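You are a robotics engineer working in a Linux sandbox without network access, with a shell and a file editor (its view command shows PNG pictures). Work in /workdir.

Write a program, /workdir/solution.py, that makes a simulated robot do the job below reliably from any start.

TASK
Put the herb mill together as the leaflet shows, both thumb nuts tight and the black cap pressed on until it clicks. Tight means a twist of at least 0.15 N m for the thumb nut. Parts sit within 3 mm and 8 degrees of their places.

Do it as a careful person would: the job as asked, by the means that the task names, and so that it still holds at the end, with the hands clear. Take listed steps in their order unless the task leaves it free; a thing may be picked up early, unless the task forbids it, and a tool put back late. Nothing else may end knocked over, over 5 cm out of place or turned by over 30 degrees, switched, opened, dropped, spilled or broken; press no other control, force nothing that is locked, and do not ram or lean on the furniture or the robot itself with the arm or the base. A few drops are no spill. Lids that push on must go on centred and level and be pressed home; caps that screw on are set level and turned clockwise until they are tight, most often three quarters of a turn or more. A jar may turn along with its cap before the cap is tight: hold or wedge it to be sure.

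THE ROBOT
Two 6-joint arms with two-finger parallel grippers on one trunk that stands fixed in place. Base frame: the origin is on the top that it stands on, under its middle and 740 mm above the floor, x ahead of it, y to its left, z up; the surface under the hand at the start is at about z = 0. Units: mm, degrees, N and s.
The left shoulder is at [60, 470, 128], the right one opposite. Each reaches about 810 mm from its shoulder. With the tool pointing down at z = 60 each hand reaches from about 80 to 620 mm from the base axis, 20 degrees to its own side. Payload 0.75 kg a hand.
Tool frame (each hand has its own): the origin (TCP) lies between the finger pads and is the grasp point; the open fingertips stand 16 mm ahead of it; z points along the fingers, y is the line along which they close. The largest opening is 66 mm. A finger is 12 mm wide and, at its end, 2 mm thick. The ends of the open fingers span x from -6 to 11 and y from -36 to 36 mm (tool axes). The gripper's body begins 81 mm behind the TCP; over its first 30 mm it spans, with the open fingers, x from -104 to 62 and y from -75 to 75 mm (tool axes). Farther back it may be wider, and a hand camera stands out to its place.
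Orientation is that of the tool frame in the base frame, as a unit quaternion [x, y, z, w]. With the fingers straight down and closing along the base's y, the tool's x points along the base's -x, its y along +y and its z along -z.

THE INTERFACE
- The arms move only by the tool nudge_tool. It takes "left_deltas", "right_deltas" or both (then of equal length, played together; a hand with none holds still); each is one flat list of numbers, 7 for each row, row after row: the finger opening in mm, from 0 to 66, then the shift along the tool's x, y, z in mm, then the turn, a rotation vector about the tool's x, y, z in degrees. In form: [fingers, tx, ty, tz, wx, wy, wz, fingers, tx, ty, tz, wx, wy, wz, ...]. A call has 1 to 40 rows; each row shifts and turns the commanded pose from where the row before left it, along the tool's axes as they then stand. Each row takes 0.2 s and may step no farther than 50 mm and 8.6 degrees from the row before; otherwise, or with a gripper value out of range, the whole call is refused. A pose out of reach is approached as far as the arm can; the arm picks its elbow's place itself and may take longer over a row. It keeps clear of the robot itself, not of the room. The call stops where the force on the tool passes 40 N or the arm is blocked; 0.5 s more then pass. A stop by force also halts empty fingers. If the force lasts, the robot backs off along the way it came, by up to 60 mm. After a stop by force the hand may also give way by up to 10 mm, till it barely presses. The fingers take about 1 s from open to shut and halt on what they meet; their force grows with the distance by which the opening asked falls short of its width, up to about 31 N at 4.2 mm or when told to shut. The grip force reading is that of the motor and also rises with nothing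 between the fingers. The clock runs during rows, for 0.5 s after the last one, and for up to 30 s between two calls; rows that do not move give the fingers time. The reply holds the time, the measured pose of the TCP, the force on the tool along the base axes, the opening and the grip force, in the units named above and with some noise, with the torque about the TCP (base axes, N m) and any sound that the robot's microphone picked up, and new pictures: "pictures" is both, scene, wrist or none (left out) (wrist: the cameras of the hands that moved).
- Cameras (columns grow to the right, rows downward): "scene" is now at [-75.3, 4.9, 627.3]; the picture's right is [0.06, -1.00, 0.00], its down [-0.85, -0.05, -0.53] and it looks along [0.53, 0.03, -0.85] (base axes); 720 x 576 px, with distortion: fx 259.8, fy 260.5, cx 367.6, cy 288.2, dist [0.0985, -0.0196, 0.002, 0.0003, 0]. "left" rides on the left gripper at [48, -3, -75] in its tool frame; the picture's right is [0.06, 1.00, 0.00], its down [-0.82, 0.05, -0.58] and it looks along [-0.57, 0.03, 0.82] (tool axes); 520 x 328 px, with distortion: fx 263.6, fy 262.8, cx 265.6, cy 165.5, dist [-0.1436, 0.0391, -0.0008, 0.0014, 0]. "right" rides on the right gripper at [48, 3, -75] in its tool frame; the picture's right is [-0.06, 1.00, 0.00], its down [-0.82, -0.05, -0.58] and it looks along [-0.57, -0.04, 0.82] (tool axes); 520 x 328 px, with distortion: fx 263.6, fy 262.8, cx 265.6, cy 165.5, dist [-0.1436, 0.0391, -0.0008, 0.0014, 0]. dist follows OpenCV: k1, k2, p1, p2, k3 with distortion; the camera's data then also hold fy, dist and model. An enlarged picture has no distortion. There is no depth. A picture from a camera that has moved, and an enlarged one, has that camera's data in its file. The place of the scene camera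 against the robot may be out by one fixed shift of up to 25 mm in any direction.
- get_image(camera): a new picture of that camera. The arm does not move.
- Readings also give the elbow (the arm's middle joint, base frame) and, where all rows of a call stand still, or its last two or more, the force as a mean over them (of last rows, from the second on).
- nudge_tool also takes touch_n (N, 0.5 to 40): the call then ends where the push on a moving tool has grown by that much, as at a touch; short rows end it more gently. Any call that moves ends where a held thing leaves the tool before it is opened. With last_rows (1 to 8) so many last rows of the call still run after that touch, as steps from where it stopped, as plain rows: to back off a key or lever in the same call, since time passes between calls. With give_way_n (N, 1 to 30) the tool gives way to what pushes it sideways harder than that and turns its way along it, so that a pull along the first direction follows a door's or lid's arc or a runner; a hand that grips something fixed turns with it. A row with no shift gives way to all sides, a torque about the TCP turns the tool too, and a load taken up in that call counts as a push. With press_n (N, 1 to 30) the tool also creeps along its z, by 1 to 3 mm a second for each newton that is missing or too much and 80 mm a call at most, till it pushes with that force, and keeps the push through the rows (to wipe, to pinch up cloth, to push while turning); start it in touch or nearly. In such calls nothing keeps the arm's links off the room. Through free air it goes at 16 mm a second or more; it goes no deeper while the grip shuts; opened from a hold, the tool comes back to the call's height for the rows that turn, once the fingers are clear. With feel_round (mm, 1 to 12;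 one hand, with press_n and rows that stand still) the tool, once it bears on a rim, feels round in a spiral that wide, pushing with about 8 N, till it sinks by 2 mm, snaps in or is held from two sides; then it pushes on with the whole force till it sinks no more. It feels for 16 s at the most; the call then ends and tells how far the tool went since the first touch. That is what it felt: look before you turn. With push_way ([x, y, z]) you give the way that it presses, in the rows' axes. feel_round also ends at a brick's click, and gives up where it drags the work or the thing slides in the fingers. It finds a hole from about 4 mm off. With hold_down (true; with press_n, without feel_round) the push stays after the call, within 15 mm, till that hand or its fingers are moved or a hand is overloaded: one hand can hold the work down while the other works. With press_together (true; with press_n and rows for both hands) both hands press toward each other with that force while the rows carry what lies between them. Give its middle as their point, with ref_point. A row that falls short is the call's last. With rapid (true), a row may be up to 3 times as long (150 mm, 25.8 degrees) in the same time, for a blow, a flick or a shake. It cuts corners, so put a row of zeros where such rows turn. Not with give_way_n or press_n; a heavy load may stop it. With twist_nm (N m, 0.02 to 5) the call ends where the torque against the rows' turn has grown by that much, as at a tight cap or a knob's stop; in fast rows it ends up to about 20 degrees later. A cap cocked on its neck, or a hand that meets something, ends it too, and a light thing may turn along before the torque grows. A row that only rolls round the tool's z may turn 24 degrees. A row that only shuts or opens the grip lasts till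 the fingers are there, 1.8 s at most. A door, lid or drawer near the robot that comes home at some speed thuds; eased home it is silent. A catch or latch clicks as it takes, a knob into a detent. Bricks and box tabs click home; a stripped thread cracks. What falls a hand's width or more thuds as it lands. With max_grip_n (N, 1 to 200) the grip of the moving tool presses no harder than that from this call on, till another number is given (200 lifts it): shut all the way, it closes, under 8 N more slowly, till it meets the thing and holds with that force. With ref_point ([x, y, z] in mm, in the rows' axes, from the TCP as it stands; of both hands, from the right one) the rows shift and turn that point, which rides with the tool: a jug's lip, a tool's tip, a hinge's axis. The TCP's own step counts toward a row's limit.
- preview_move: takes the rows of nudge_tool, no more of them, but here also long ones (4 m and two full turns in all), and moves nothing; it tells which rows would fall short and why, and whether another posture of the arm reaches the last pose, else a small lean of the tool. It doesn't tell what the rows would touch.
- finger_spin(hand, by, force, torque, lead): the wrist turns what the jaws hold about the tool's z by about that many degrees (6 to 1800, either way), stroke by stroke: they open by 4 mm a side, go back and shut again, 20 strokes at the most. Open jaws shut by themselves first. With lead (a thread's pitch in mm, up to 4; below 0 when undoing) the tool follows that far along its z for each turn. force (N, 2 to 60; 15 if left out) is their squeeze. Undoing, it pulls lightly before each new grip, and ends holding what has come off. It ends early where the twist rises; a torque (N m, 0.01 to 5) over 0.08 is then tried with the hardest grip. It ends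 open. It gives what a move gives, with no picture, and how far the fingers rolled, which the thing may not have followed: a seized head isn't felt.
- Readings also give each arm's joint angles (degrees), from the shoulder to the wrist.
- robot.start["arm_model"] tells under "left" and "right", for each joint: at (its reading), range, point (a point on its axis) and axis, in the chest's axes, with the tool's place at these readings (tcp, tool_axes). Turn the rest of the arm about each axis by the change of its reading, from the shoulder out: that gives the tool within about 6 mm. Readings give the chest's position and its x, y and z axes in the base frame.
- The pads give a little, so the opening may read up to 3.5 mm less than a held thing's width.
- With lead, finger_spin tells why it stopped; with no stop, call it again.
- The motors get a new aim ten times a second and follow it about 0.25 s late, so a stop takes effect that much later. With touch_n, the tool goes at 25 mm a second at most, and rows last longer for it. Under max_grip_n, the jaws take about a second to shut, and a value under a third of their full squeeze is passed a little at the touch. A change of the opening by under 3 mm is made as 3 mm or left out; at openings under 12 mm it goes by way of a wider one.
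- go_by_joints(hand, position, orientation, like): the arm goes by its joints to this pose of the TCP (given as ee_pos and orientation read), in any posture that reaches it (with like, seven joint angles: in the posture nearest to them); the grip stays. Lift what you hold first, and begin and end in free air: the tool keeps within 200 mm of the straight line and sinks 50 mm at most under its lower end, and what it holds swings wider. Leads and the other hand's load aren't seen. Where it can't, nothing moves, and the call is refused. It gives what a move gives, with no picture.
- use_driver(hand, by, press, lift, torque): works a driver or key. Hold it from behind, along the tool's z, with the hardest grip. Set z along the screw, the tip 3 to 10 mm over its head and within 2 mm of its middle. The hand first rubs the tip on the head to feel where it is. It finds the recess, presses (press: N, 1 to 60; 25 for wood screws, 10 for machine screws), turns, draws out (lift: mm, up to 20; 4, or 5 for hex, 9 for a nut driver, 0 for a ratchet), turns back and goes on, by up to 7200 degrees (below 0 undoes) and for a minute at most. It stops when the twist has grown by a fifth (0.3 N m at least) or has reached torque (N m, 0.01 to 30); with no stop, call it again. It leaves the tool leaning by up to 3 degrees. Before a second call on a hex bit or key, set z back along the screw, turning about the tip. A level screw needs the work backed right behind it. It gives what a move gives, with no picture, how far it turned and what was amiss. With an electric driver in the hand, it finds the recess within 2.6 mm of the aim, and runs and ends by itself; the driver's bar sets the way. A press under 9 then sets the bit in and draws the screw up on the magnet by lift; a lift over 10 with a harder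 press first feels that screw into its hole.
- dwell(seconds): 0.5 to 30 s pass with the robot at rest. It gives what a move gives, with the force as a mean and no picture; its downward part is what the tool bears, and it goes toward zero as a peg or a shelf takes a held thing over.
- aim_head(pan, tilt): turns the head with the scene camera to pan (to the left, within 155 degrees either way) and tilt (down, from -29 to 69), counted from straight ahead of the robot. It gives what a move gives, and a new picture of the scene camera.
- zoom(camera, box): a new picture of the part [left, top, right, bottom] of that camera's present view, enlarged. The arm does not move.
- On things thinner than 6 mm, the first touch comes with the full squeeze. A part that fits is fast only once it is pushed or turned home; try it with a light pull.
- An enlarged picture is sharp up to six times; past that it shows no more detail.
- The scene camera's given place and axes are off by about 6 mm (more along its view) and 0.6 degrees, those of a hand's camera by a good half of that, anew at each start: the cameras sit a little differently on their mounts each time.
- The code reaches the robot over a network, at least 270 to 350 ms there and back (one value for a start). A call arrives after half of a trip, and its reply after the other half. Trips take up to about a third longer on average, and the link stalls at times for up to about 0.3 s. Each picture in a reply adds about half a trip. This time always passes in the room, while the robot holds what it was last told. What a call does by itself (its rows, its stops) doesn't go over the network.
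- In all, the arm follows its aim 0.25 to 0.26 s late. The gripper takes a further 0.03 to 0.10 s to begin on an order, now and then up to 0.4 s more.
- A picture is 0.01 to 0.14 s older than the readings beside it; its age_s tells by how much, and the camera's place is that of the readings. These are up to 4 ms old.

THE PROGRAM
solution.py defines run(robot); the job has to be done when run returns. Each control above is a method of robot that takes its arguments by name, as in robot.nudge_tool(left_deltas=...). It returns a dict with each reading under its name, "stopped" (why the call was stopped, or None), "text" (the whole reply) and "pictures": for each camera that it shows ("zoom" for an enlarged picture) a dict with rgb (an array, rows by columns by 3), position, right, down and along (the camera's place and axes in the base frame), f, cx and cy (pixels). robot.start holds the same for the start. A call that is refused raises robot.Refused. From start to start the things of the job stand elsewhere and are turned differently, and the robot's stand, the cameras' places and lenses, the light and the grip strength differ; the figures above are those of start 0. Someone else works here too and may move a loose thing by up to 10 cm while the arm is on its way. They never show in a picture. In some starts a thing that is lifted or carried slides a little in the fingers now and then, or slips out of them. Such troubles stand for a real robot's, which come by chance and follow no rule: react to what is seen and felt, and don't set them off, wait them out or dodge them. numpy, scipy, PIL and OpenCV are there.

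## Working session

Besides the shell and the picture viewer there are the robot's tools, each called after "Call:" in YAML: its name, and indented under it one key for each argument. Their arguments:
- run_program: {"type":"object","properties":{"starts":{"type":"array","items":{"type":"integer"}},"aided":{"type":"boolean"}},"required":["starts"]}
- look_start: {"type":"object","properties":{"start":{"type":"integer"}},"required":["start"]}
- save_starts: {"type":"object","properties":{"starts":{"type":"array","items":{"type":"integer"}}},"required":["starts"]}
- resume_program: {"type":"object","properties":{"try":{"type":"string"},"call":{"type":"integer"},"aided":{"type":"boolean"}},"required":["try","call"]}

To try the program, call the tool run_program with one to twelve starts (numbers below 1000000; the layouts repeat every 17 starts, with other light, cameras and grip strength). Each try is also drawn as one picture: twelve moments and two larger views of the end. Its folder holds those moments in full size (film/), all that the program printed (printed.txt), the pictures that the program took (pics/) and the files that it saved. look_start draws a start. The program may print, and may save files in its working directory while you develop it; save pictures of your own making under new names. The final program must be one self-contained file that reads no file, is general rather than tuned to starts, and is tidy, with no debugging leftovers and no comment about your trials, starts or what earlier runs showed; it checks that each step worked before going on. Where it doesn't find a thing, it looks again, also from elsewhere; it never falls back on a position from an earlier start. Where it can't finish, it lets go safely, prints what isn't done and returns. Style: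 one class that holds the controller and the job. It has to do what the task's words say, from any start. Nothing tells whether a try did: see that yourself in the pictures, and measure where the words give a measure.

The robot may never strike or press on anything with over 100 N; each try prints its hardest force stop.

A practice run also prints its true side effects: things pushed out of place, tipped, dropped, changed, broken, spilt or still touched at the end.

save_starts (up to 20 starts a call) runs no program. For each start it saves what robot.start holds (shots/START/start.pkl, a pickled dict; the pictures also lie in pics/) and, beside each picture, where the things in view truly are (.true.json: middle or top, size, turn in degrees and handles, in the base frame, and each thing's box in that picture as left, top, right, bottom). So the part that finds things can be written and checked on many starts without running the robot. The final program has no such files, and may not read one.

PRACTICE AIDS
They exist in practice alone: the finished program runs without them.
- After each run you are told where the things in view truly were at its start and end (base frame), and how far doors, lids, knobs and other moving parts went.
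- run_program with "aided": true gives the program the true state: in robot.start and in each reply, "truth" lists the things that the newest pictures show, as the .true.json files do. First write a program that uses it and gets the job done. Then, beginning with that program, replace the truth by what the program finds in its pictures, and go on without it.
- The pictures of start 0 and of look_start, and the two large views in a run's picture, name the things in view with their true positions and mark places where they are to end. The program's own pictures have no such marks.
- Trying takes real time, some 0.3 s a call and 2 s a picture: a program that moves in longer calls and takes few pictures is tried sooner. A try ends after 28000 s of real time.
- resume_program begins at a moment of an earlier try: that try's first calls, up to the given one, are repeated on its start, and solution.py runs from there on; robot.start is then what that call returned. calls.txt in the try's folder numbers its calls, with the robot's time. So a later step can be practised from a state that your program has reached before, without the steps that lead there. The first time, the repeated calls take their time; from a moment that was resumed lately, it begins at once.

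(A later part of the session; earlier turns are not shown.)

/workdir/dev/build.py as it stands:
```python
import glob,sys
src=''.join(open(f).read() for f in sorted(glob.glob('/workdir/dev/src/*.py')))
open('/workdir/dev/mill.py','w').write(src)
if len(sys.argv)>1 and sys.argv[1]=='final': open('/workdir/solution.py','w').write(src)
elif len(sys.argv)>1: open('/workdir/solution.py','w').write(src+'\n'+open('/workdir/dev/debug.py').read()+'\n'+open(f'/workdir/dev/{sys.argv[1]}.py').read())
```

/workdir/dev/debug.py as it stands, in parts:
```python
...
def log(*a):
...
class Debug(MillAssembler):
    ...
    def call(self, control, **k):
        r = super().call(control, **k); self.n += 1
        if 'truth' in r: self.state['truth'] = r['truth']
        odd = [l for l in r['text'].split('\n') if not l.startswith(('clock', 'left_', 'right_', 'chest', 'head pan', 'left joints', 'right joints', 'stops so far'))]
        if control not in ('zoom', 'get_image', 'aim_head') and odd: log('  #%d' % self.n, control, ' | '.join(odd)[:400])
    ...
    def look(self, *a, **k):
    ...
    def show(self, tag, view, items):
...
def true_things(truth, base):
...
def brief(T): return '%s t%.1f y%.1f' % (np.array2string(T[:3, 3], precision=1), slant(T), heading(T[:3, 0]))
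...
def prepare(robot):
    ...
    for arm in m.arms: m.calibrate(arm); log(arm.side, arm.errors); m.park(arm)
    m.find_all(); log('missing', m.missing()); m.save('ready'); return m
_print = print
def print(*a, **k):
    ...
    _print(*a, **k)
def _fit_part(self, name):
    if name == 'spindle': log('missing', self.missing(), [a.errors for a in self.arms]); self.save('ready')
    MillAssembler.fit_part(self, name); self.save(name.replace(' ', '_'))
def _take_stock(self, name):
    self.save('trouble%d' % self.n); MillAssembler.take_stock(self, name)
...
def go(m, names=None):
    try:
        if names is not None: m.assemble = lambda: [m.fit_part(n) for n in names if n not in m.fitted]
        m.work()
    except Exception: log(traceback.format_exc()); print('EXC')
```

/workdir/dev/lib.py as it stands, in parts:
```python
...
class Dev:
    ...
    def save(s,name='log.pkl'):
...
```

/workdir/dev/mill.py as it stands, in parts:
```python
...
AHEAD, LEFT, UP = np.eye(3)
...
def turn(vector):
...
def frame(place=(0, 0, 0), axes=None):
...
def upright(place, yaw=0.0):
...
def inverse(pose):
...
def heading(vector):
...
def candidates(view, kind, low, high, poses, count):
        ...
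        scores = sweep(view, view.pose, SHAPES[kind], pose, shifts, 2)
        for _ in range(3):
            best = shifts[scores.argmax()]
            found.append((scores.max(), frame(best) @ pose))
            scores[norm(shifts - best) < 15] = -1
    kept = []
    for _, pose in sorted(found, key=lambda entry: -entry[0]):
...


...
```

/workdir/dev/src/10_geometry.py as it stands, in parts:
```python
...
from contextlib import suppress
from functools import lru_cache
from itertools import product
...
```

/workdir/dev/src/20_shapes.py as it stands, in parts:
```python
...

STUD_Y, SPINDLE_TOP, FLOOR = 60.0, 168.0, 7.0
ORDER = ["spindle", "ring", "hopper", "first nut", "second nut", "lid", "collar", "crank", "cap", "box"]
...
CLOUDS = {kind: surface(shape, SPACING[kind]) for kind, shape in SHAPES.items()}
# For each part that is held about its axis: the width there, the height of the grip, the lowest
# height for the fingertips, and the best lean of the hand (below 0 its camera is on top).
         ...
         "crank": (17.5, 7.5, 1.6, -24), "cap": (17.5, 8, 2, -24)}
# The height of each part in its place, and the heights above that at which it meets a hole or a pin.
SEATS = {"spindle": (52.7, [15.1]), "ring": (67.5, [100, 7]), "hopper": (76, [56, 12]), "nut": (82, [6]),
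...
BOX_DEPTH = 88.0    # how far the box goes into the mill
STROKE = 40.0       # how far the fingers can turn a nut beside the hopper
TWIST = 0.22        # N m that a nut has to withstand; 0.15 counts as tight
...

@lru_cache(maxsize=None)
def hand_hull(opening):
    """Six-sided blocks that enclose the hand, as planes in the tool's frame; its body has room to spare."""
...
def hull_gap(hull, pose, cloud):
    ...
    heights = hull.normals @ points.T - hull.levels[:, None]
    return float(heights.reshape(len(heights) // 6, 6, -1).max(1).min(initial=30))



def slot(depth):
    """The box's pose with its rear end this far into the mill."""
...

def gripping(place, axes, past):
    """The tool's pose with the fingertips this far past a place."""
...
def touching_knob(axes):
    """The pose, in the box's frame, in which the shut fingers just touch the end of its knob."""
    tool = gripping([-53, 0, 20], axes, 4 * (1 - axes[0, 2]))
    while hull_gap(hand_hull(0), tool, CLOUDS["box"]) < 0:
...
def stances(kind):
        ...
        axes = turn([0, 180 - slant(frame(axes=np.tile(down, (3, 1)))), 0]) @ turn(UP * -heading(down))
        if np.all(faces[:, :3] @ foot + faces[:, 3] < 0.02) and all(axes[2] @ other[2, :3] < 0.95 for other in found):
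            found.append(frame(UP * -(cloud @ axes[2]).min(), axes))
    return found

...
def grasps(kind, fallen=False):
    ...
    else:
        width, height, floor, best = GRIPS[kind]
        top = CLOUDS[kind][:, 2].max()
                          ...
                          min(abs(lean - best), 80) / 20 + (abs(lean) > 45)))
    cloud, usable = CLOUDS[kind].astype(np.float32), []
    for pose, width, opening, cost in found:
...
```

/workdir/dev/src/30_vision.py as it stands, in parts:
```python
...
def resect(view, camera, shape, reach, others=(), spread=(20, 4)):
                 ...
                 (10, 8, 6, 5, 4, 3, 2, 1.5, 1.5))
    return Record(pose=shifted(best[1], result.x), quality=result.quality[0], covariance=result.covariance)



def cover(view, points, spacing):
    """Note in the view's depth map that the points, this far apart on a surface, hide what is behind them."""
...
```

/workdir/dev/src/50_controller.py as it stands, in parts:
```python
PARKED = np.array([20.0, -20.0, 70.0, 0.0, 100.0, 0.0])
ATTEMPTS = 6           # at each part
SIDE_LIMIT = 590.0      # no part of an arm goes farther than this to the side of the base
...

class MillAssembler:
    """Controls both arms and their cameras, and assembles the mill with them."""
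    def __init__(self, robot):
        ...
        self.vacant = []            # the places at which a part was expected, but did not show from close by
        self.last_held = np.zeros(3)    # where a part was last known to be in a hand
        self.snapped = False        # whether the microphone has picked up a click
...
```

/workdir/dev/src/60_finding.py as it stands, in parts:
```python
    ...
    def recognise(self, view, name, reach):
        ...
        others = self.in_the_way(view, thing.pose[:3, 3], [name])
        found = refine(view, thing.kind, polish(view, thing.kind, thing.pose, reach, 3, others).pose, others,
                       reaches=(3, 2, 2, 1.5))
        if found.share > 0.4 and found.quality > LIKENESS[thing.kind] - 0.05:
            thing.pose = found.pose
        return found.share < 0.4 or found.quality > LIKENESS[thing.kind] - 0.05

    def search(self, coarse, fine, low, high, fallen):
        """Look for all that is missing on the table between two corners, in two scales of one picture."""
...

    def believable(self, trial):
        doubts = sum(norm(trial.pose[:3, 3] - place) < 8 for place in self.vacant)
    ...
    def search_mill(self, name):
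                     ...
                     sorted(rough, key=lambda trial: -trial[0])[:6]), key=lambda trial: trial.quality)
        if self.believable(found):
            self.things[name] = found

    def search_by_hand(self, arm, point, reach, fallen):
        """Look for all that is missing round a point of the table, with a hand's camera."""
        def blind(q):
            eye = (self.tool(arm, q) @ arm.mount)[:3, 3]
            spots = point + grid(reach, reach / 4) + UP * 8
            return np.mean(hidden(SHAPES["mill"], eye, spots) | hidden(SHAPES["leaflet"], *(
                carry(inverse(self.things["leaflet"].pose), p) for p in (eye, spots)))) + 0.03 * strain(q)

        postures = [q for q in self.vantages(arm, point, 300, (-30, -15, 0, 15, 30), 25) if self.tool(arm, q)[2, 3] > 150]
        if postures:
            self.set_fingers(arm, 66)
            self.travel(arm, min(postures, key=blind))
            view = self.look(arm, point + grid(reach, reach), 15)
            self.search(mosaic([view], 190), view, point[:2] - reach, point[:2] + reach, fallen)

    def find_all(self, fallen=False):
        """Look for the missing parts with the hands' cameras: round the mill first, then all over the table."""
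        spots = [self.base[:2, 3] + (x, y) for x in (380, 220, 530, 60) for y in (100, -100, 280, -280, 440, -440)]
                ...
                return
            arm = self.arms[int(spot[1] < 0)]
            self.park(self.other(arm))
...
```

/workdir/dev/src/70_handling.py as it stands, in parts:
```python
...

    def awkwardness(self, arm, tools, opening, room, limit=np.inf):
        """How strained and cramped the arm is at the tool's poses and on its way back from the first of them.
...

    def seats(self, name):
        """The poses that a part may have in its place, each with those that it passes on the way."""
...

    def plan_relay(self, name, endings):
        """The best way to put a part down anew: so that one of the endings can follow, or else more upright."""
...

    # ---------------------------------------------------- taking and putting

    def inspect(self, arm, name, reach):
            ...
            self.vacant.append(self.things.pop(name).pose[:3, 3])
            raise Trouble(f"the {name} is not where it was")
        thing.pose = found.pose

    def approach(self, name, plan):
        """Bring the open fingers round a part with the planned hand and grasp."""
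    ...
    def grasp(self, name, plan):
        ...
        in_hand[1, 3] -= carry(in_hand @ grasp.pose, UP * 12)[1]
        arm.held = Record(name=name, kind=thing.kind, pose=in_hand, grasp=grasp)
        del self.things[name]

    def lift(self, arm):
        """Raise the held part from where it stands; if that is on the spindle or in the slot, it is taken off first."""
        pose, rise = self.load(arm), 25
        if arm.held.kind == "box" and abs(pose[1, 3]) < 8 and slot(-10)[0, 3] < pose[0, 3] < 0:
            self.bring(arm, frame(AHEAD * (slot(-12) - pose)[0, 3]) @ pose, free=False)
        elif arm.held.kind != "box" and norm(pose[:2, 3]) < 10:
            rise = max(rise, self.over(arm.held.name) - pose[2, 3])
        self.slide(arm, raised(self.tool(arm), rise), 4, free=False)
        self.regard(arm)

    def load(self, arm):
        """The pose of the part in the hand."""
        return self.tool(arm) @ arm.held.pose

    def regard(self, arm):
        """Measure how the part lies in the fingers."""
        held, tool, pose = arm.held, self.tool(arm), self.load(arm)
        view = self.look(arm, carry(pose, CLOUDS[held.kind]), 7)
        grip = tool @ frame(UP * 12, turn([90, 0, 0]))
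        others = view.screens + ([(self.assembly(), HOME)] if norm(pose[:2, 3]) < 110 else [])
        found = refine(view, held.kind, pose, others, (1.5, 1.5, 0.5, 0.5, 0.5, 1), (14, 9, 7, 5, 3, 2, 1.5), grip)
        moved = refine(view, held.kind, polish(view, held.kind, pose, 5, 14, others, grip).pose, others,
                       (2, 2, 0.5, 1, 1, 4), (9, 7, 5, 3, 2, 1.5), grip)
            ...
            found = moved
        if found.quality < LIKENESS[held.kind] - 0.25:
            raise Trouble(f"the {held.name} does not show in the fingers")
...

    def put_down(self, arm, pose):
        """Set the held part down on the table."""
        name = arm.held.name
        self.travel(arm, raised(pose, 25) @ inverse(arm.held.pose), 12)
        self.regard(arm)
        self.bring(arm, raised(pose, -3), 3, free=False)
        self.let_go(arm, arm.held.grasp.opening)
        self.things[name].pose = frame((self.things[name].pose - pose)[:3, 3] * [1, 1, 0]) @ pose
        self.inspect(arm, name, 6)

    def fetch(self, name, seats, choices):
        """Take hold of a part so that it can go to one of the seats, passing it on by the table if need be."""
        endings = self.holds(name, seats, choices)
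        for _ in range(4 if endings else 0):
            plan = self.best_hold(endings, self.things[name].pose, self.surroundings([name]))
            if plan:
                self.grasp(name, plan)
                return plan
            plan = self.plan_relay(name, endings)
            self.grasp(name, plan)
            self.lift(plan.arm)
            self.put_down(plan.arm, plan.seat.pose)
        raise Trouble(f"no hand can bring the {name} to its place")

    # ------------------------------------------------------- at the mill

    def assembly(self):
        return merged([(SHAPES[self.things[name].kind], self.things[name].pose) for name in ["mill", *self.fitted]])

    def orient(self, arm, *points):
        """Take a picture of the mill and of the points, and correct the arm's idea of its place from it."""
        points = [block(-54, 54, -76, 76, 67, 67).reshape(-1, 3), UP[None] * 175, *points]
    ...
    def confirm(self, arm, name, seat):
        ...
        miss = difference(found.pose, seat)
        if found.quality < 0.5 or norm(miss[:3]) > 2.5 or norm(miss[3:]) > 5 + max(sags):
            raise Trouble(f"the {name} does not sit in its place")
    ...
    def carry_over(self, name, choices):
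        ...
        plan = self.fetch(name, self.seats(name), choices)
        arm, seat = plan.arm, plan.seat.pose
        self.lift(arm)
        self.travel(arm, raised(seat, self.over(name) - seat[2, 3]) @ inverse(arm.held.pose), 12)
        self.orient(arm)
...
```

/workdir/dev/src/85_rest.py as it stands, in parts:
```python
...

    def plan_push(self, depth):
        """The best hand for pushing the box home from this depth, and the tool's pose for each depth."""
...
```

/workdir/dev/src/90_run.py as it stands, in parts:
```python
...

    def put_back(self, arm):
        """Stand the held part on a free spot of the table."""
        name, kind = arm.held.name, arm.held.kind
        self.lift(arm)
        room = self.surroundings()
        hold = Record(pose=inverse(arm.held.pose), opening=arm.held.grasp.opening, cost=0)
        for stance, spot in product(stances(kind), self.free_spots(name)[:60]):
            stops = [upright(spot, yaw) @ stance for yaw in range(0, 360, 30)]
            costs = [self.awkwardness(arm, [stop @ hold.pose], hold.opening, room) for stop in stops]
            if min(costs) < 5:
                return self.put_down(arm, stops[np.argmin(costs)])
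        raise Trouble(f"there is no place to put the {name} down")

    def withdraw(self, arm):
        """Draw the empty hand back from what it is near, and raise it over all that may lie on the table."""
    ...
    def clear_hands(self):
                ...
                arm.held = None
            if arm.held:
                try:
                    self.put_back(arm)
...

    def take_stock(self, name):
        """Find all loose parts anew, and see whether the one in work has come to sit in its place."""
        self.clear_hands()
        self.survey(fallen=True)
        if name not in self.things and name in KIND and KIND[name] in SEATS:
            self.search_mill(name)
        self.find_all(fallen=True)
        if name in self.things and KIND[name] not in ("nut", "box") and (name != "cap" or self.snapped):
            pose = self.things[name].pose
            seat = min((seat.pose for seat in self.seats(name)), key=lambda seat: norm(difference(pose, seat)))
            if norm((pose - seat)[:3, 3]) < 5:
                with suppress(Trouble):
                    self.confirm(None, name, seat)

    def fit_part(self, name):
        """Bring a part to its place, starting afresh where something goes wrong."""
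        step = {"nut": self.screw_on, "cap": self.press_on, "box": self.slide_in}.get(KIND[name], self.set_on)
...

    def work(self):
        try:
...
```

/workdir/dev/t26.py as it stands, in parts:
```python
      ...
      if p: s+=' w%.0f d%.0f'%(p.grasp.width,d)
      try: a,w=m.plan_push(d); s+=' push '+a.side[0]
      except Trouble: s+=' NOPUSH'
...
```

```bash
cd /workdir/dev; cp -r src src_043; python3 - <<'E'
def sub(path, old, new, count=1):
    s=open(path).read(); assert s.count(old)>=1, (path, old[:60]); open(path,'w').write(s.replace(old,new,count))
def between(path, a, b, new):
    s=open(path).read(); i=s.index(a); j=s.index(b,i) if b else len(s); open(path,'w').write(s[:i]+new+s[j:])
open('ed.py','w').write('''def sub(path, old, new, count=1):
    path='/workdir/dev/src/'+path; s=open(path).read(); assert s.count(old)>=1, (path, old[:60]); open(path,'w').write(s.replace(old,new,count))
def between(path, a, b, new):
    path='/workdir/dev/src/'+path; s=open(path).read(); i=s.index(a); j=s.index(b,i) if b else len(s); open(path,'w').write(s[:i]+new+s[j:])
''')
E
python3 - <<'E'
from ed import *
between('40_arm.py','def joints_for','def jacobian','''def joints_for(side, poses):
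    """The joint angles that give a pose in the base frame (or each of many), or that come nearest to it."""
    sign, upper = SIDES[side], norm(UPPER_ARM)
    x, y, z = np.moveaxis(poses[..., :3, 3] - HAND * poses[..., :3, 2] - SHOULDER * [1, sign, 1], -1, 0)
    out = np.hypot(x, y)
    span = np.hypot(out, z)
    rise = np.arctan2(z, out) + np.arccos(np.clip((upper ** 2 + span ** 2 - FOREARM ** 2) / (2 * upper * span), -1, 1))
    shoulder = np.radians(heading(UPPER_ARM)) - rise
    yaw, pitch = np.arctan2(y, x), np.arctan2(upper * np.sin(rise) - z, out - upper * np.cos(rise))
    ahead, left, up = np.moveaxis(poses[..., :3, :3] @ FLANGE.T, (-2, -1), (0, 1))
    ahead, left = np.cos(yaw) * ahead + np.sin(yaw) * left, np.cos(yaw) * left - np.sin(yaw) * ahead
    ahead, up = np.cos(pitch) * ahead - np.sin(pitch) * up, np.cos(pitch) * up + np.sin(pitch) * ahead
    return np.degrees(np.stack([-sign * yaw, shoulder, pitch - shoulder + np.pi / 2, -sign * np.arctan2(left[0], -up[0]),
                                np.arccos(np.clip(ahead[0], -1, 1)), -sign * np.arctan2(ahead[1], ahead[2])], -1))


def strain(q):
    """How awkward a posture is: it grows as joints near their limits, and is infinite beyond them."""
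    room = np.minimum(q - JOINT_LOW, JOINT_HIGH - q)
    return np.where(room > 0, [3, 1, 5, 1, 3, 2] * np.exp(-np.abs(room) / [3, 8, 14, 25, 9, 9]), np.inf).sum(-1)


def within_limits(q):
    return bool(strain(q) < np.inf)


''')
E
python3 build.py; python3 - <<'E'
from h import *
import time
rng=np.random.default_rng(0)
for side in SIDES:
    Q=rng.uniform(JOINT_LOW,JOINT_HIGH,(200,6)); Q[:,1]=rng.uniform(-10,60,200); P=np.array([chain(side,q).pose for q in Q])
    t=time.time(); A=np.array([joints_for(side,p) for p in P]); print((time.time()-t)/200, np.median(np.abs(A-Q).max(1)), np.mean(np.abs(A-Q).max(1)<1e-6), np.abs(joints_for(side,P.reshape(10,20,4,4)).reshape(-1,6)-A).max())
E
```

```text
5.295872688293457e-05 2.842170943040401e-14 1.0 0.0
5.393385887145996e-05 2.842170943040401e-14 1.0 0.0
```

```bash
cd /workdir/dev; python3 - <<'E'
from ed import *
# ---- shapes
between('20_shapes.py','# For each part that is held about its axis','# The height of each part in its place','''# For each part that is held about its axis: the width there, the height of the grip from above and from
# below, the lowest height for the fingertips, and the best lean of the hand (below 0 its camera is on top).
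GRIPS = {"spindle": (9.6, 66, 66, 45, 24), "ring": (46, 15, 4, 8.6, 16), "hopper": (20.6, 43.5, 40, 36, -16),
         "nut": (23.2, 9, 7.5, 3.5, 0), "lid": (24.2, 10, 7, 4.4, -24), "collar": (33.3, 6.5, 3.5, 1.4, -24),
         "crank": (16, 7.5, 4, 1.6, -24), "cap": (17.5, 8, 3.5, 2, -24)}
''')
between('20_shapes.py','''        width, height, floor, best = GRIPS[kind]''','''    cloud, usable =''','''        width, above, below, floor, best = GRIPS[kind]
        ways = [(lean, above, above - floor) for lean in range(0, 57, 8)]
        if fallen:
            ways += [(lean, above, above - 1.5) for lean in (48, 56) if floor > 2] + [(90, (above + below) / 2, np.inf)]
            ways += [(lean, below, CLOUDS[kind][:, 2].max() - below - 1.5) for lean in (124, 132)]
        for lean, height, room in ways:
            across, along = np.sin(np.radians(lean)), abs(np.cos(np.radians(lean)))
            past = min((room - 5.7 * across) / along, 16 if lean < 45 else max((width / 2 - 1.5 - 5.7 * along) / across, 4))
            yaws = range(30, 360, 60) if kind == "crank" else range(0, 360, 15)     # the crank's hub has six flats
            found += [(gripping(UP * height, pointing(yaw, way), past), width, width + 14,
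                       min(abs(way - best), 80) / 20 + (lean > 45) + 0.2 * max(0, 4 - past))
                      for yaw, way in product(yaws, {lean, -lean})]
''')
sub('20_shapes.py','''@lru_cache(maxsize=None)
def grasps(''','''def resting(kind):
    """The stances that are steady enough to put a part down in."""
    return [stance for stance in stances(kind)
            if (slant(stance) < 1 and kind != "spindle") or (70 < slant(stance) < 100 and stance[2, 3] < 30)]


@lru_cache(maxsize=None)
def grasps(''')
sub('20_shapes.py','initial=30))\n\n\n\n','initial=30))\n\n\n')
sub('30_vision.py','covariance=result.covariance)\n\n\n\ndef cover','covariance=result.covariance)\n\n\ndef cover')
# ---- planning
between('70_handling.py','    def awkwardness','    def seats(self','''    def strains(self, arm, tools):
        """The arm's strain at each of many poses of the tool; infinite where the hand would meet the table."""
        lowest = (tools[..., 2, :3] @ hand_hull(0).corners.T).min(-1) + tools[..., 2, 3]
        return np.where(lowest > 0.5, strain(self.joints(arm, tools)), np.inf)

    def awkwardness(self, arm, tools, opening, room):
        """How strained and cramped the arm is at the tool's poses and on its way back from the first of them.

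        It is infinite where the arm cannot be there.
        """
        tools = np.array([*tools, *[tools[0] @ frame(UP * -back) for back in (20, 45)]])
        postures = self.joints(arm, tools)
        worst = strain(postures).max()
        if worst == np.inf or np.abs(postures - postures[0]).max() > 100 or any(
                self.clearance(arm, q, room, opening) < 0.5 for q in postures):
            return np.inf
        gap = min(hull_gap(hand_hull(round(opening + 2)), raised(tool, 7), room.cloud) for tool in tools)
        return worst + 0.3 * max(0, 8 - gap)

    def misgiving(self, name, arm, tool):
        """A cost for holding the hand much as it was held in earlier attempts at this part."""
        return 2 * sum(tried.name == name and tried.side == arm.side and tried.way @ tool[:3, 2] > 0.94
                       for tried in self.tried)

    def holds(self, name, seats, choices):
        """The hands and grasps that can have a part at one of the seats, each with its best seat; the best first.

        A seat has the part's pose there, the poses that it passes on its way in, and a cost.
        """
        room, known, found = self.surroundings([name]), {}, []
        poses, costs = np.array([(seat.pose, *seat.passes) for seat in seats]), np.array([seat.cost for seat in seats])
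        for arm, grasp in product(self.arms, choices if seats else ()):
            tools, best = poses @ grasp.pose, Record(cost=np.inf)
            bounds = 2 * self.strains(arm, tools).max(1) + costs + grasp.cost
            for k in np.argsort(bounds):
                if bounds[k] >= best.cost:
                    break
                key = (arm.side, grasp.opening, (np.round(tools[k, 0], 2) + 0.0).tobytes())
                if key not in known:
                    known[key] = 2 * self.awkwardness(arm, tools[k], grasp.opening, room) + self.misgiving(
                        name, arm, tools[k, 0])
                if known[key] + costs[k] + grasp.cost < best.cost:
                    best = Record(arm=arm, grasp=grasp, seat=seats[k], cost=known[key] + costs[k] + grasp.cost)
            found += [best] * (best.cost < np.inf)
        return sorted(found, key=lambda hold: hold.cost)

    def best_hold(self, holds, pose, room):
        """The best of the holds that also suits the part in this pose, or None."""
        if not holds:
            return None
        tools, best = pose @ np.array([hold.grasp.pose for hold in holds]), Record(cost=np.inf)
        bounds = np.where([hold.arm is self.arms[0] for hold in holds], *[self.strains(arm, tools) for arm in self.arms])
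        bounds += [hold.cost for hold in holds]
        for k in np.argsort(bounds):
            if bounds[k] >= best.cost:
                break
            cost = holds[k].cost + self.awkwardness(holds[k].arm, [tools[k]], holds[k].grasp.opening, room)
            if cost < best.cost:
                best = Record(arm=holds[k].arm, grasp=holds[k].grasp, seat=holds[k].seat, cost=cost)
        return best if best.cost < np.inf else None

''')
between('70_handling.py','    def plan_relay','    # ---------------------------------------------------- taking','''    def stops(self, name, holds, stance):
        """Seats on the table, in the stance, from which one of the holds can take a part up."""
        room, found = self.surroundings([name]), {}
        yaws = range(0, 360, 30)
        for spot in self.free_spots(name)[:40]:
            for group in [[yaw] for yaw in yaws] if period(KIND[name], stance) else [yaws]:
                hold = self.best_hold(holds, upright(spot, group[0]) @ stance, room)
                if hold:
                    found.setdefault(tuple(spot), []).extend(
                        seat_at(upright(spot, yaw) @ stance, cost=hold.cost + slant(stance) / 10) for yaw in group)
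            if len(found) > 5:
                break
        return sum(found.values(), [])

    def plan_relay(self, name, holds):
        """The best way to put a part down anew, so that one of the holds can follow at once or after more such moves."""
        kind, start = KIND[name], self.things[name].pose
        fallen = slant(start) > 20
        for _ in range(3 if fallen else 2):
            stops = [stop for stance in resting(kind) if fallen or slant(stance) < 1
                     for stop in self.stops(name, holds, stance)]
            holds = self.holds(name, stops, grasps(kind, fallen))
            plan = self.best_hold(holds, start, self.surroundings([name]))
            if plan:
                return plan
        raise Stuck(f"no hand can bring the {name} to its place")

''')
sub('70_handling.py','''            raise Trouble(f"the {name} is not where it was")
        thing.pose = found.pose
''','''            raise Trouble(f"the {name} is not where it was")
        error = thing.pose[2, 3] - found.pose[2, 3]     # the part's height is known better than the hand's
        thing.pose, arm.local = raised(found.pose, error), raised(arm.local, error)
''')
sub('70_handling.py','''        arm.held = Record(name=name, kind=thing.kind, pose=in_hand, grasp=grasp)
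''','''        arm.held = Record(name=name, kind=thing.kind, pose=in_hand, grasp=grasp, origin=thing.pose)
''')
between('70_handling.py','    def lift(self','    def load(self','''    def lift(self, arm):
        """Raise the held part; it is first drawn off the spindle, out of the slot or from under the mill's plate."""
        pose, tool, rise = self.load(arm), self.tool(arm), 25
        if arm.held.kind == "box" and in_slot(pose, -10):
            self.bring(arm, frame(AHEAD * (slot(-12) - pose)[0, 3]) @ pose, free=False)
        elif norm(pose[:2, 3]) < 10 and pose[2, 3] > 40:
            rise = max(rise, self.over(arm.held.name) - pose[2, 3])
        elif carry(pose, CLOUDS[arm.held.kind])[:, 2].min() < 12:
            room = self.surroundings()

            def space(shift):
                return min(self.clearance(arm, self.joints(arm, frame(shift + UP * h) @ tool), room) for h in (12, 25, 45))

            if space(0) < 5:
                aside = max((turn(UP * way) @ AHEAD * 20 for way in range(0, 360, 30)),
                            key=lambda shift: space(shift) + space(shift / 2))
                self.slide(arm, raised(tool, 4), 2, free=False)
                self.slide(arm, frame(aside + UP * 5) @ tool, 4, free=False)
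        self.slide(arm, raised(self.tool(arm), rise), 4, free=False)

''')
between('70_handling.py','''        moved = refine(view, held.kind, polish''','''        if found.quality < LIKENESS[held.kind] - 0.25''','''        for plane, reach, turns in [(grip, 5, 14)] + [(pose, 2, 32)] * (held.kind in ("crank", "hopper")):
            moved = refine(view, held.kind, polish(view, held.kind, pose, reach, turns, others, plane).pose, others,
                           (2, 2, 0.5, 1, 1, 4), (9, 7, 5, 3, 2, 1.5), plane)
            if moved.quality > found.quality + 0.04:
                found = moved
''')
between('70_handling.py','    def put_down','    # ------------------------------------------------------- at the mill','''    def put_down(self, arm, pose):
        """Set the held part down on the table."""
        name = arm.held.name
        self.travel(arm, raised(pose, 25) @ inverse(arm.held.pose), 12)
        with suppress(Trouble):
            self.regard(arm)
        self.bring(arm, raised(pose, -3), 3, free=False)
        self.let_go(arm, arm.held.grasp.opening)
        self.things[name].pose = frame((self.things[name].pose - pose)[:3, 3] * [1, 1, 0]) @ pose
        self.inspect(arm, name, 8)

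    def take(self, name, plan):
        self.grasp(name, plan)
        self.lift(plan.arm)
        self.regard(plan.arm)

    def fetch(self, name, seats, choices):
        """Take up a part so that it can go to one of the seats, passing it on by the table if need be."""
        endings = self.holds(name, seats, choices)
        for _ in range(5):
            plan = self.best_hold(endings, self.things[name].pose, self.surroundings([name]))
            if plan:
                self.take(name, plan)
                self.tried.append(Record(name=name, side=plan.arm.side, way=(plan.seat.pose @ plan.grasp.pose)[:3, 2]))
                return plan
            plan = self.plan_relay(name, endings)
            self.take(name, plan)
            self.put_down(plan.arm, plan.seat.pose)
        raise Stuck(f"no hand can bring the {name} to its place")

''')
sub('70_handling.py','''        arm, seat = plan.arm, plan.seat.pose
        self.lift(arm)
''','''        arm, seat = plan.arm, plan.seat.pose
''')
sub('70_handling.py','norm(miss[:3]) > 2.5 or norm(miss[3:]) > 5 + max(sags)','norm(miss[:3]) > 2.5 + max(sags) / 6 or norm(miss[3:]) > 5 + max(sags)')
sub('20_shapes.py','''def gripping(''','''def in_slot(pose, depth):
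    """Whether a box in this pose is in its slot, at least so deep."""
    return slot(depth)[0, 3] < pose[0, 3] < 0 and abs(pose[1, 3]) < 8 and abs(heading(pose[:3, 0])) < 12 and slant(pose) < 12


def gripping(''')
sub('50_controller.py','''class MillAssembler:''','''class Stuck(Trouble):
    """There seems to be no way to go on."""


class MillAssembler:''')
sub('50_controller.py','''        self.last_held =''','''        self.tried = []             # the part, the hand and its direction of each attempt at the mill
        self.last_held =''')
sub('50_controller.py','ATTEMPTS = 6           # at each part','ATTEMPTS = 9            # at each part')
E
grep -n "def stops" src/*.py
```

```text
src/50_controller.py:248:        def stops(q):
src/70_handling.py:92:    def stops(self, name, holds, stance):
```

```bash
cd /workdir/dev; python3 - <<'E'
from ed import *
sub('20_shapes.py','''        if np.all(faces[:, :3] @ foot + faces[:, 3] < 0.02) and all(axes[2] @ other[2, :3] < 0.95 for other in found):
            found.append(frame(UP * -(cloud @ axes[2]).min(), axes))
    return found''','''        if np.all(faces[:, :3] @ foot + faces[:, 3] < 0.02) and all(axes[2] @ other[2, :3] < 0.95 for other in found):
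            found.append(frame(UP * -(cloud @ axes[2]).min(), axes))
    return [stance for stance in found if stance[2, 3] < 60]''')
sub('20_shapes.py','STUD_Y, SPINDLE_TOP, FLOOR = 60.0, 168.0, 7.0','STUD_Y, SPINDLE_TOP, FLOOR, PLATE = 60.0, 168.0, 7.0, 67.1')
sub('60_finding.py','''        found = refine(view, thing.kind, polish(view, thing.kind, thing.pose, reach, 3, others).pose, others,
                       reaches=(3, 2, 2, 1.5))
        if found.share > 0.4 and found.quality > LIKENESS[thing.kind] - 0.05:
            thing.pose = found.pose
''','''        found = refine(view, thing.kind, polish(view, thing.kind, thing.pose, reach, 3, others).pose, others,
                       reaches=(3, 2, 2, 1.5))
        if found.share > 0.4 and found.quality > LIKENESS[thing.kind] - 0.05:
            thing.pose = raised(found.pose, (thing.pose - found.pose)[2, 3])
''')
between('60_finding.py','    def search(self','    def believable','''    def search(self, coarse, fine, low, high, fallen, level=0.0):
        """Look for all that is missing at a level between two corners, in two scales of one picture."""
        cover(coarse, carry(self.base, TRUNK[TRUNK[:, 2] < 170]), 12)
        for shape, pose in fine.screens:
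            cover(coarse, carry(pose, surface(shape, 2)), 2)
        for thing in self.things.values():
            cover(coarse, carry(thing.pose, CLOUDS[thing.kind]), SPACING[thing.kind])
        by_hand = bool(fine.screens)
        spread = (6, 6, 2.5 if by_hand else 0.6, *[3 if by_hand and fallen else 0.3] * 2, 6)
        for name in self.missing():
            kind, found, room = KIND[name], [], self.surroundings()
            for stance in stances(kind) if fallen and name in ORDER else [HOME]:
                rough = []
                poses = [upright(UP * level, yaw) @ stance for yaw in range(0, period(kind, stance) or 1, 12)]
                for pose in candidates(coarse, kind, low, high, poses, 16):
                    pose = pose if level else self.grounded(pose, fine.pose[:3, 3])
                    rough.append(polish(fine, kind, pose, 6, 8, self.in_the_way(fine, pose[:3, 3])))
                for start in sorted(rough, key=lambda trial: -trial.score)[:5]:
                    trial = refine(fine, kind, start.pose, self.in_the_way(fine, start.pose[:3, 3]), spread,
                                   (7, 5, 3, 2, 2, 1.5) if by_hand else (3, 2, 2, 1.5))
                    trial.pose = raised(trial.pose, (start.pose - trial.pose)[2, 3])
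                    cloud = carry(trial.pose, CLOUDS[kind])
                    inside = (room.tree.query(cloud)[0] < 3) & (cloud[:, 2] > cloud[:, 2].min() + 3.5)
                    found += [trial] * bool(self.believable(trial) and inside.mean() < 0.12)
            if found:
                self.things[name] = max(found, key=lambda trial: trial.quality + 0.2 * trial.share)
                cover(coarse, carry(self.things[name].pose, CLOUDS[kind]), SPACING[kind])

''')
sub('60_finding.py','''        if self.believable(found):
            self.things[name] = found

''','''        if self.believable(found):
            self.things[name] = found
        else:
            self.search(mosaic([view], 500), mosaic([view], 1200), np.array([-54, -76]), np.array([54, 76]), True, PLATE)

    def search_slot(self, name):
        """Look how deep the box is in its slot, if it is there."""
        view, others = self.orient(None, carry(slot(-10), CLOUDS["box"])), [(self.assembly(), HOME)]
        rough, shifts = [], grid(3, 1)
        for depth, yaw in product(range(-8, 89, 6), (-4, 0, 4)):
            pose = slot(depth) @ upright([0, 0, 0], yaw)
            scores = sweep(view, view.pose, SHAPES["box"], pose, shifts, 2, others, 150)
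            rough.append((scores.max(), frame(shifts[scores.argmax()]) @ pose))
        found = max((refine(view, "box", pose, others, (2, 1.5, 1, 1, 2, 2)) for _, pose in
                     sorted(rough, key=lambda trial: -trial[0])[:6]), key=lambda trial: trial.quality)
        self.things.pop(name, None)
        if found.quality > 0.55:
            self.things[name] = found

''')
between('60_finding.py','    def search_by_hand','    def find_all','''    def search_by_hand(self, point, reach, fallen):
        """Look for all that is missing round a point of the table with a hand's camera. Returns whether it could."""
        def blind(q):
            eye = (self.tool(arm, q) @ arm.mount)[:3, 3]
            spots = point + grid(reach, reach / 4) + UP * 8
            return np.mean(hidden(self.assembly(), eye, spots) | hidden(SHAPES["leaflet"], *(
                carry(inverse(self.things["leaflet"].pose), p) for p in (eye, spots)))) + 0.03 * strain(q)

        for arm in self.arms[::1 if point[1] >= 0 else -1]:
            postures = [q for q in self.vantages(arm, point, 150 + 1.5 * max(reach, 60), (-30, -15, 0, 15, 30), 25)
                        if self.tool(arm, q)[2, 3] > 125]
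            if postures:
                self.park(self.other(arm))
                self.set_fingers(arm, 66)
                self.travel(arm, min(postures, key=blind))
                view = self.look(arm, point + grid(reach, reach), 15)
                self.search(mosaic([view], 190), view, point[:2] - reach, point[:2] + reach, fallen)
                return True
        return False

    def examine(self, name):
        """Look from close by at a part that was found anew, to tell for sure how it lies."""
        thing = self.things.pop(name)
        cloud = carry(thing.pose, CLOUDS[thing.kind])
        middle = cloud.mean(0) * [1, 1, 0]
        if not self.search_by_hand(middle, 15 + norm(cloud[:, :2] - middle[:2]).max(), True):
            self.things[name] = thing
        elif name not in self.things:
            self.vacant.append(thing.pose[:3, 3])

''')
between('60_finding.py','''            arm = self.arms[int(spot[1] < 0)]''',None,'''            self.search_by_hand(np.r_[spot, 0], 100, fallen)
''')
# ---- box
between('85_rest.py','    def plan_push',None,'''    def plan_push(self, name, depth):
        """The best hand for pushing the box home from this depth, and the tool's pose for each depth."""
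        def course(first, last):
            swing = difference(last, first)[3:]
            return lambda at: slot(at) @ touching_knob(
                turn(swing * np.clip((at - depth) / max(BOX_DEPTH - depth, 10), 0, 1)) @ first[:3, :3])

        room, best = self.surroundings([name]), Record(cost=np.inf)
        tools = [touching_knob(pointing(yaw, lean) @ turn(UP * roll)) for yaw, lean, roll in
                 product(range(-105, 106, 15), range(20, 71, 10), range(0, 360, 90))]
        for arm in self.arms:
            starts, ends = (sorted([(self.awkwardness(arm, [slot(at) @ tool], 0, room) - 2 * tool[0, 2]
                                     + self.misgiving(name, arm, tool), k) for k, tool in enumerate(tools)])[:25]
                            for at in (depth - 6, BOX_DEPTH + 2))
            for (near, a), (far, b) in product(starts, ends):
                cost = near + far + norm(difference(tools[b], tools[a])[3:]) / 15
                if cost < best.cost:
                    tool_at = course(tools[a], tools[b])
                    if self.awkwardness(arm, list(map(tool_at, np.linspace(depth, BOX_DEPTH, 9))), 0, room) < np.inf:
                        best = Record(arm=arm, tool_at=tool_at, cost=cost)
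        if best.cost == np.inf:
            raise Stuck("no hand can push the box home")
        return best.arm, best.tool_at

    def push_home(self, name):
        """Push the box in by its knob with the shut fingers, until it goes no farther."""
        box = self.things[name]
        depth = box.pose[0, 3] - slot(0)[0, 3]
        arm, tool_at = self.plan_push(name, depth)
        self.tried.append(Record(name=name, side=arm.side, way=tool_at(depth)[:3, 2]))
        self.park(self.other(arm))
        self.set_fingers(arm, 0)
        self.travel(arm, tool_at(depth - 6) @ frame(UP * -45), 10)
        view = self.orient(arm, carry(box.pose, CLOUDS["box"]))
        others = view.screens + [(self.assembly(), HOME)]
        seen = refine(view, "box", polish(view, "box", box.pose, 8, 3, others).pose, others, (3, 3, 3, 1, 1, 2))
        miss = frame(carry(seen.pose if seen.quality > 0.55 else box.pose, KNOB) - carry(slot(depth), KNOB))
        self.slide(arm, miss @ tool_at(depth - 6), 4)
        self.settle(arm, miss @ tool_at(depth - 6), UP * 16, 1.5)
        depth = self.shove(arm, lambda at: miss @ tool_at(at), depth - 6, BOX_DEPTH + 8, 7, 7)
        box.pose = slot(min(depth, BOX_DEPTH))
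        self.slide(arm, miss @ tool_at(depth - 12) @ frame(UP * -45), 5, free=False)
        self.set_fingers(arm, 66)
        self.park(arm)
        self.search_slot(name)

    def slide_in(self, name):
        """Feed the box into its slot as far as the hand has room, and push it home."""
        if not in_slot(self.things[name].pose, 8):
            seats = [seat_at(slot(depth), slot(-12), raised(slot(-12), 70), cost=150 / depth) for depth in (16, 24, 36, 48)]
            plan = self.fetch(name, seats, grasps("box"))
            arm = plan.arm
            self.travel(arm, plan.seat.passes[1] @ inverse(arm.held.pose), 8)
            self.orient(arm)
            self.bring(arm, raised(slot(-12), 8), free=False)
            self.feed(arm, plan.seat.pose[0, 3] - slot(0)[0, 3])
            self.let_go(arm, plan.grasp.opening)
        if not in_slot(self.things[name].pose, BOX_DEPTH - 1.5):
            self.push_home(name)
        if name not in self.things or not in_slot(self.things[name].pose, BOX_DEPTH - 1.5):
            raise Trouble("the box is not home")
        self.fitted.append(name)
''')
sub('20_shapes.py','STROKE = 40.0 ','KNOB = np.array([-53.0, 0.0, 20.0])     # the end of the box\'s knob\nSTROKE = 40.0 ')
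sub('20_shapes.py','gripping([-53, 0, 20], axes','gripping(KNOB, axes')
# ---- run
between('90_run.py','    def put_back','    def withdraw','''    def put_back(self, arm):
        """Put the held part on a free spot of the table, or else where it was taken from."""
        held, room = arm.held, self.surroundings()
        self.lift(arm)
        for stance, spot in product(resting(held.kind), self.free_spots(held.name)[:60]):
            stops = [upright(spot, yaw) @ stance for yaw in range(0, 360, 30)]
            costs = [self.awkwardness(arm, [stop @ inverse(held.pose)], held.grasp.opening, room) for stop in stops]
            if min(costs) < 5:
                return self.put_down(arm, stops[np.argmin(costs)])
        return self.put_down(arm, held.origin)

''')
between('90_run.py','''            if arm.held:
                try:''','''            if arm.held:
                self.let_go''','''            for _ in range(3):
                if arm.held:
                    with suppress(Trouble):
                        self.put_back(arm)
''')
between('90_run.py','    def take_stock','''        if name in self.things and KIND[name] not in''','''    def take_stock(self, name):
        """Find all loose parts anew, and see whether the one in work has come to sit in its place."""
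        self.clear_hands()
        if name == "box" and (name not in self.things or in_slot(self.things[name].pose, -10)):
            self.search_slot(name)
        known = dict(self.things)
        self.survey(fallen=True)
        for part in self.loose():
            if part in ORDER and self.things[part] is not known.get(part):
                self.examine(part)
        if name not in self.things and name != "box":
            for arm in self.arms:
                self.park(arm)
            self.search_mill(name)
        self.find_all(fallen=True)
''')
between('90_run.py','    def fit_part','    def work','''    def persist(self, task, step):
        """Carry out a step, starting it afresh where something goes wrong."""
        hopeless = 0
        for attempt in range(ATTEMPTS):
            try:
                return step(attempt > 0)
            except (Trouble, self.robot.Refused, ValueError, LookupError) as trouble:
                print(f"Attempt {attempt + 1} to {task} failed: {trouble}.")
                hopeless += isinstance(trouble, Stuck)
                if hopeless == 3:
                    break
        raise Trouble(f"it was not possible to {task}")

    def prepare(self, again):
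        """Find the mill and the parts, and get to know the arms."""
        if "mill" not in self.things:
            self.find_mill()
        elif again:
            self.clear_hands()
        self.survey()
        for arm in self.arms:
            if len(arm.sightings) < 4:
                self.calibrate(arm)
                self.park(arm)
        self.find_all()

    def fit_part(self, name, again):
        if again or name not in self.things:
            self.take_stock(name)
        if name not in self.things:
            raise Stuck(f"the {name} is nowhere to be seen")
        if name not in self.fitted:
            {"nut": self.screw_on, "cap": self.press_on, "box": self.slide_in}.get(KIND[name], self.set_on)(name)

    def assemble(self):
        self.persist("find the mill and its parts", self.prepare)
        for name in ORDER:
            self.persist(f"fit the {name}", partial(self.fit_part, name))

''')
sub('10_geometry.py','from functools import lru_cache','from functools import lru_cache, partial')
s=open('debug.py').read()
i=s.index('def _fit_part'); j=s.index('def _take_stock')
s=s[:i]+'''def _fit_part(self, name, again):
    if name == 'spindle' and not again: log('missing', self.missing(), [a.errors for a in self.arms]); self.save('ready')
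    try: MillAssembler.fit_part(self, name, again)
    except (ValueError, LookupError): log(traceback.format_exc()); raise
    self.save(name.replace(' ', '_'))
def _search(self, coarse, fine, *a):
    before = set(self.things); MillAssembler.search(self, coarse, fine, *a); T = true_things(self.state.get('truth') or [], self.base)
    if 'ready' in vars(self):
        for k in set(self.things) - before:
            f = self.things[k]; t = min([t for t in T.values() if t.kind == f.kind], key=lambda t: norm(t.pose[:3, 3] - f.pose[:3, 3]), default=None)
            log(' #%d FOUND' % self.n, k, 'by hand' if fine.screens else 'by head', 'q %.2f/%.2f' % (f.quality, f.share), brief(f.pose), '| true %s t%s y%.0f' % (t.pose[:3, 3].round(), t.tilt, heading(t.pose[:3, 0])) if t else '')
            fine.n = self.n; self.show('found_' + f.kind, fine, [(fine.pose, SHAPES[f.kind], f.pose, fine.screens)])
Debug.search = _search
'''+s[j:]
s=s.replace("log('missing', self.missing(), [a.errors for a in self.arms]); self.save('ready')","log('missing', self.missing(), [a.errors for a in self.arms]); self.ready = True; self.save('ready')")
s=s.replace("log('missing', m.missing()); m.save('ready')","log('missing', m.missing()); m.ready = True; m.save('ready')")
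s=s.replace("[m.fit_part(n) for n in names if n not in m.fitted]","[m.persist('fit the ' + n, partial(m.fit_part, n)) for n in names if n not in m.fitted]")
s=s.replace("        m.work()\n","        m.work(); m.look(None); log('END', [(t['name'], t['centre'], t['yaw'], t.get('tilt')) for t in (lambda t: t['things'] if isinstance(t, dict) else t)(m.state.get('truth') or [])])\n")
s=s.replace("if 'truth' in r: self.state['truth'] = r['truth']","if 'truth' in r: self.state['truth'] = r['truth']")
s=s.replace("'left joints', 'right joints', 'stops so far'))]","'left joints', 'right joints')) and not (l.startswith('stops so far'))]")
open('debug.py','w').write(s)
s=open('t26.py').read().replace('m.plan_push(d)','m.plan_push(n,d)'); open('t26.py','w').write(s)
E
python3 build.py; (python3 t26.py 0 1 2 3 4 5 6 7 & python3 t26.py 9 10 11 12 13 14 15 16 8; wait) 2>&1
```

```text
Traceback (most recent call last):
  File "/workdir/dev/t26.py", line 11, in <module>
    E=m.holds(n,seats,ch); p=m.best_hold(E,m.things[n].pose,m.surroundings([n])); s+=' '+n[:3]+':'
  File "<string>", line 1368, in holds
TypeError: can't multiply sequence by non-int of type 'numpy.bool'
Traceback (most recent call last):
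  File "/workdir/dev/t26.py", line 11, in <module>
    E=m.holds(n,seats,ch); p=m.best_hold(E,m.things[n].pose,m.surroundings([n])); s+=' '+n[:3]+':'
  File "<string>", line 1368, in holds
TypeError: can't multiply sequence by non-int of type 'numpy.bool'
```

```bash
cd /workdir/dev; python3 - <<'E'
from ed import *
sub('70_handling.py','''            found += [best] * (best.cost < np.inf)
''','''            if best.cost < np.inf:
                found.append(best)
''')
sub('60_finding.py','''                    found += [trial] * bool(self.believable(trial) and inside.mean() < 0.12)
''','''                    if self.believable(trial) and inside.mean() < 0.12:
                        found.append(trial)
''')
E
python3 build.py; export OMP_NUM_THREADS=1 OPENBLAS_NUM_THREADS=1; (python3 t26.py 0 1 2 3 4 5 6 7 & python3 t26.py 9 10 11 12 13 14 15 16 8; wait) 2>&1
```

```text
L9: spi:l0/24 rin:r2/24 hop:l1/24 fir:r5/0 sec:R5,l4/0 lid:l1/24 col:r2/32 cra:r5/24 cap:r1/32 box:l11/7 w58 d24 push l 19s
L0: spi:l0/24 rin:l2/24 hop:l2/24 fir:r5/0 sec:R5,l4/0 lid:l1/24 col:r2/32 cra:r6/24 cap:r2/32 box:l11/7 w58 d24 push l 21s
L10: spi:l1/24 rin:l1/24 hop:l1/16 fir:R5,l3/0 sec:l6/0 lid:l1/24 col:r3/40 cra:l4/16 cap:r2/40 box:l10/7 w58 d24 push l 16s
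L1: spi:l1/24 rin:l1/24 hop:l1/16 fir:R5,l3/0 sec:R8,l6/0 lid:l1/24 col:l2/16 cra:l4/8 cap:r2/40 box:R16,l13/21 w8 d24 push l 29s
L11: spi:r1/24 rin:r2/24 hop:l1/16 fir:r4/0 sec:R8,l6/0 lid:l2/24 col:r1/24 cra:r5/16 cap:r1/24 box:R33,r20/35 w8 d24 push l 25s
L2: spi:l0/24 rin:r2/24 hop:l1/24 fir:r5/0 sec:R5,l3/0 lid:l1/24 col:r2/32 cra:R5,r4/24 cap:r2/32 box:l11/7 w58 d24 push l 16s
L3: spi:r1/24 rin:r2/24 hop:l2/24 fir:r5/0 sec:l5/0 lid:l1/24 col:r2/32 cra:r4/24 cap:r2/32 box:l13/0 w58 d16 push l 13s
L12: spi:r1/24 rin:r2/24 hop:l1/24 fir:r5/0 sec:R6,l5/0 lid:l1/24 col:l2/24 cra:R8,r4/24 cap:r1/32 box:l11/7 w58 d24 push l 18s
L4: spi:r1/24 rin:r2/24 hop:l1/24 fir:r5/0 sec:R5,l4/0 lid:l1/24 col:l1/24 cra:R7,l5/16 cap:l1/24 box:l11/7 w58 d24 push l 19s
L13: spi:r1/32 rin:r2/40 hop:l1/16 fir:R5,l3/0 sec:R7,l6/0 lid:l1/24 col:r2/40 cra:R4,l2/24 cap:r2/40 box:l10/7 w58 d24 push l 21s
L5: spi:l0/24 rin:l2/24 hop:l1/16 fir:r7/0 sec:R6,l5/0 lid:l1/24 col:r2/40 cra:l4/16 cap:r2/40 box:l18/0 w58 d16 push l 13s
L14: spi:l4/48 rin:l2/24 hop:l1/16 fir:r8/0 sec:R5,l4/0 lid:l1/24 col:r2/40 cra:r7/24 cap:r2/40 box:l17/21 w8 d16 push l 15s
L6: spi:l0/24 rin:l2/24 hop:l1/16 fir:r7/0 sec:R7,l5/0 lid:l1/24 col:r2/32 cra:r8/24 cap:l1/24 box:l18/0 w58 d16 push l 16s
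L15: spi:r1/32 rin:r2/40 hop:l1/16 fir:R5,l3/0 sec:R7,l6/0 lid:l1/24 col:r2/40 cra:r9/24 cap:l2/24 box:l10/7 w58 d24 push l 19s
L7: spi:r7/48 rin:r2/24 hop:l1/24 fir:r5/0 sec:R5,l4/0 lid:l1/24 col:r2/32 cra:r4/24 cap:r2/32 box:l11/7 w58 d24 push l 17s
L16: spi:r1/24 rin:l1/24 hop:l2/24 fir:r5/0 sec:R6,l4/0 lid:l1/24 col:r2/32 cra:l4/8 cap:r2/32 box:l11/7 w58 d24 push l 15s
L8: spi:r2/32 rin:r3/32 hop:l1/16 fir:r7/0 sec:R11,NONE(24) lid:l1/24 col:NORELAYNONE(696) cra:r8/24 cap:r2/32 box:NONE(0) NOPUSH 25s
```

```bash
cd /workdir/dev; cat >> debug.py <<'E'
def _follow(self, arm, path, push=None, **k):
    MillAssembler.follow(self, arm, path, push, **k)
    if push is not None and push[0]: log(' #%d' % self.n, 'push %.1f' % push[0], 'tip', carry(self.tool(arm), UP * 16).round(1), 'F', self.state[arm.side + '_contact_force'], 'q', arm.q.round())
Debug.follow = _follow
E
cat > x11.py <<'E'
def run(robot):
    m=prepare(robot); go(m,['box'])
E
python3 build.py x11
```

```text
(no output)
```

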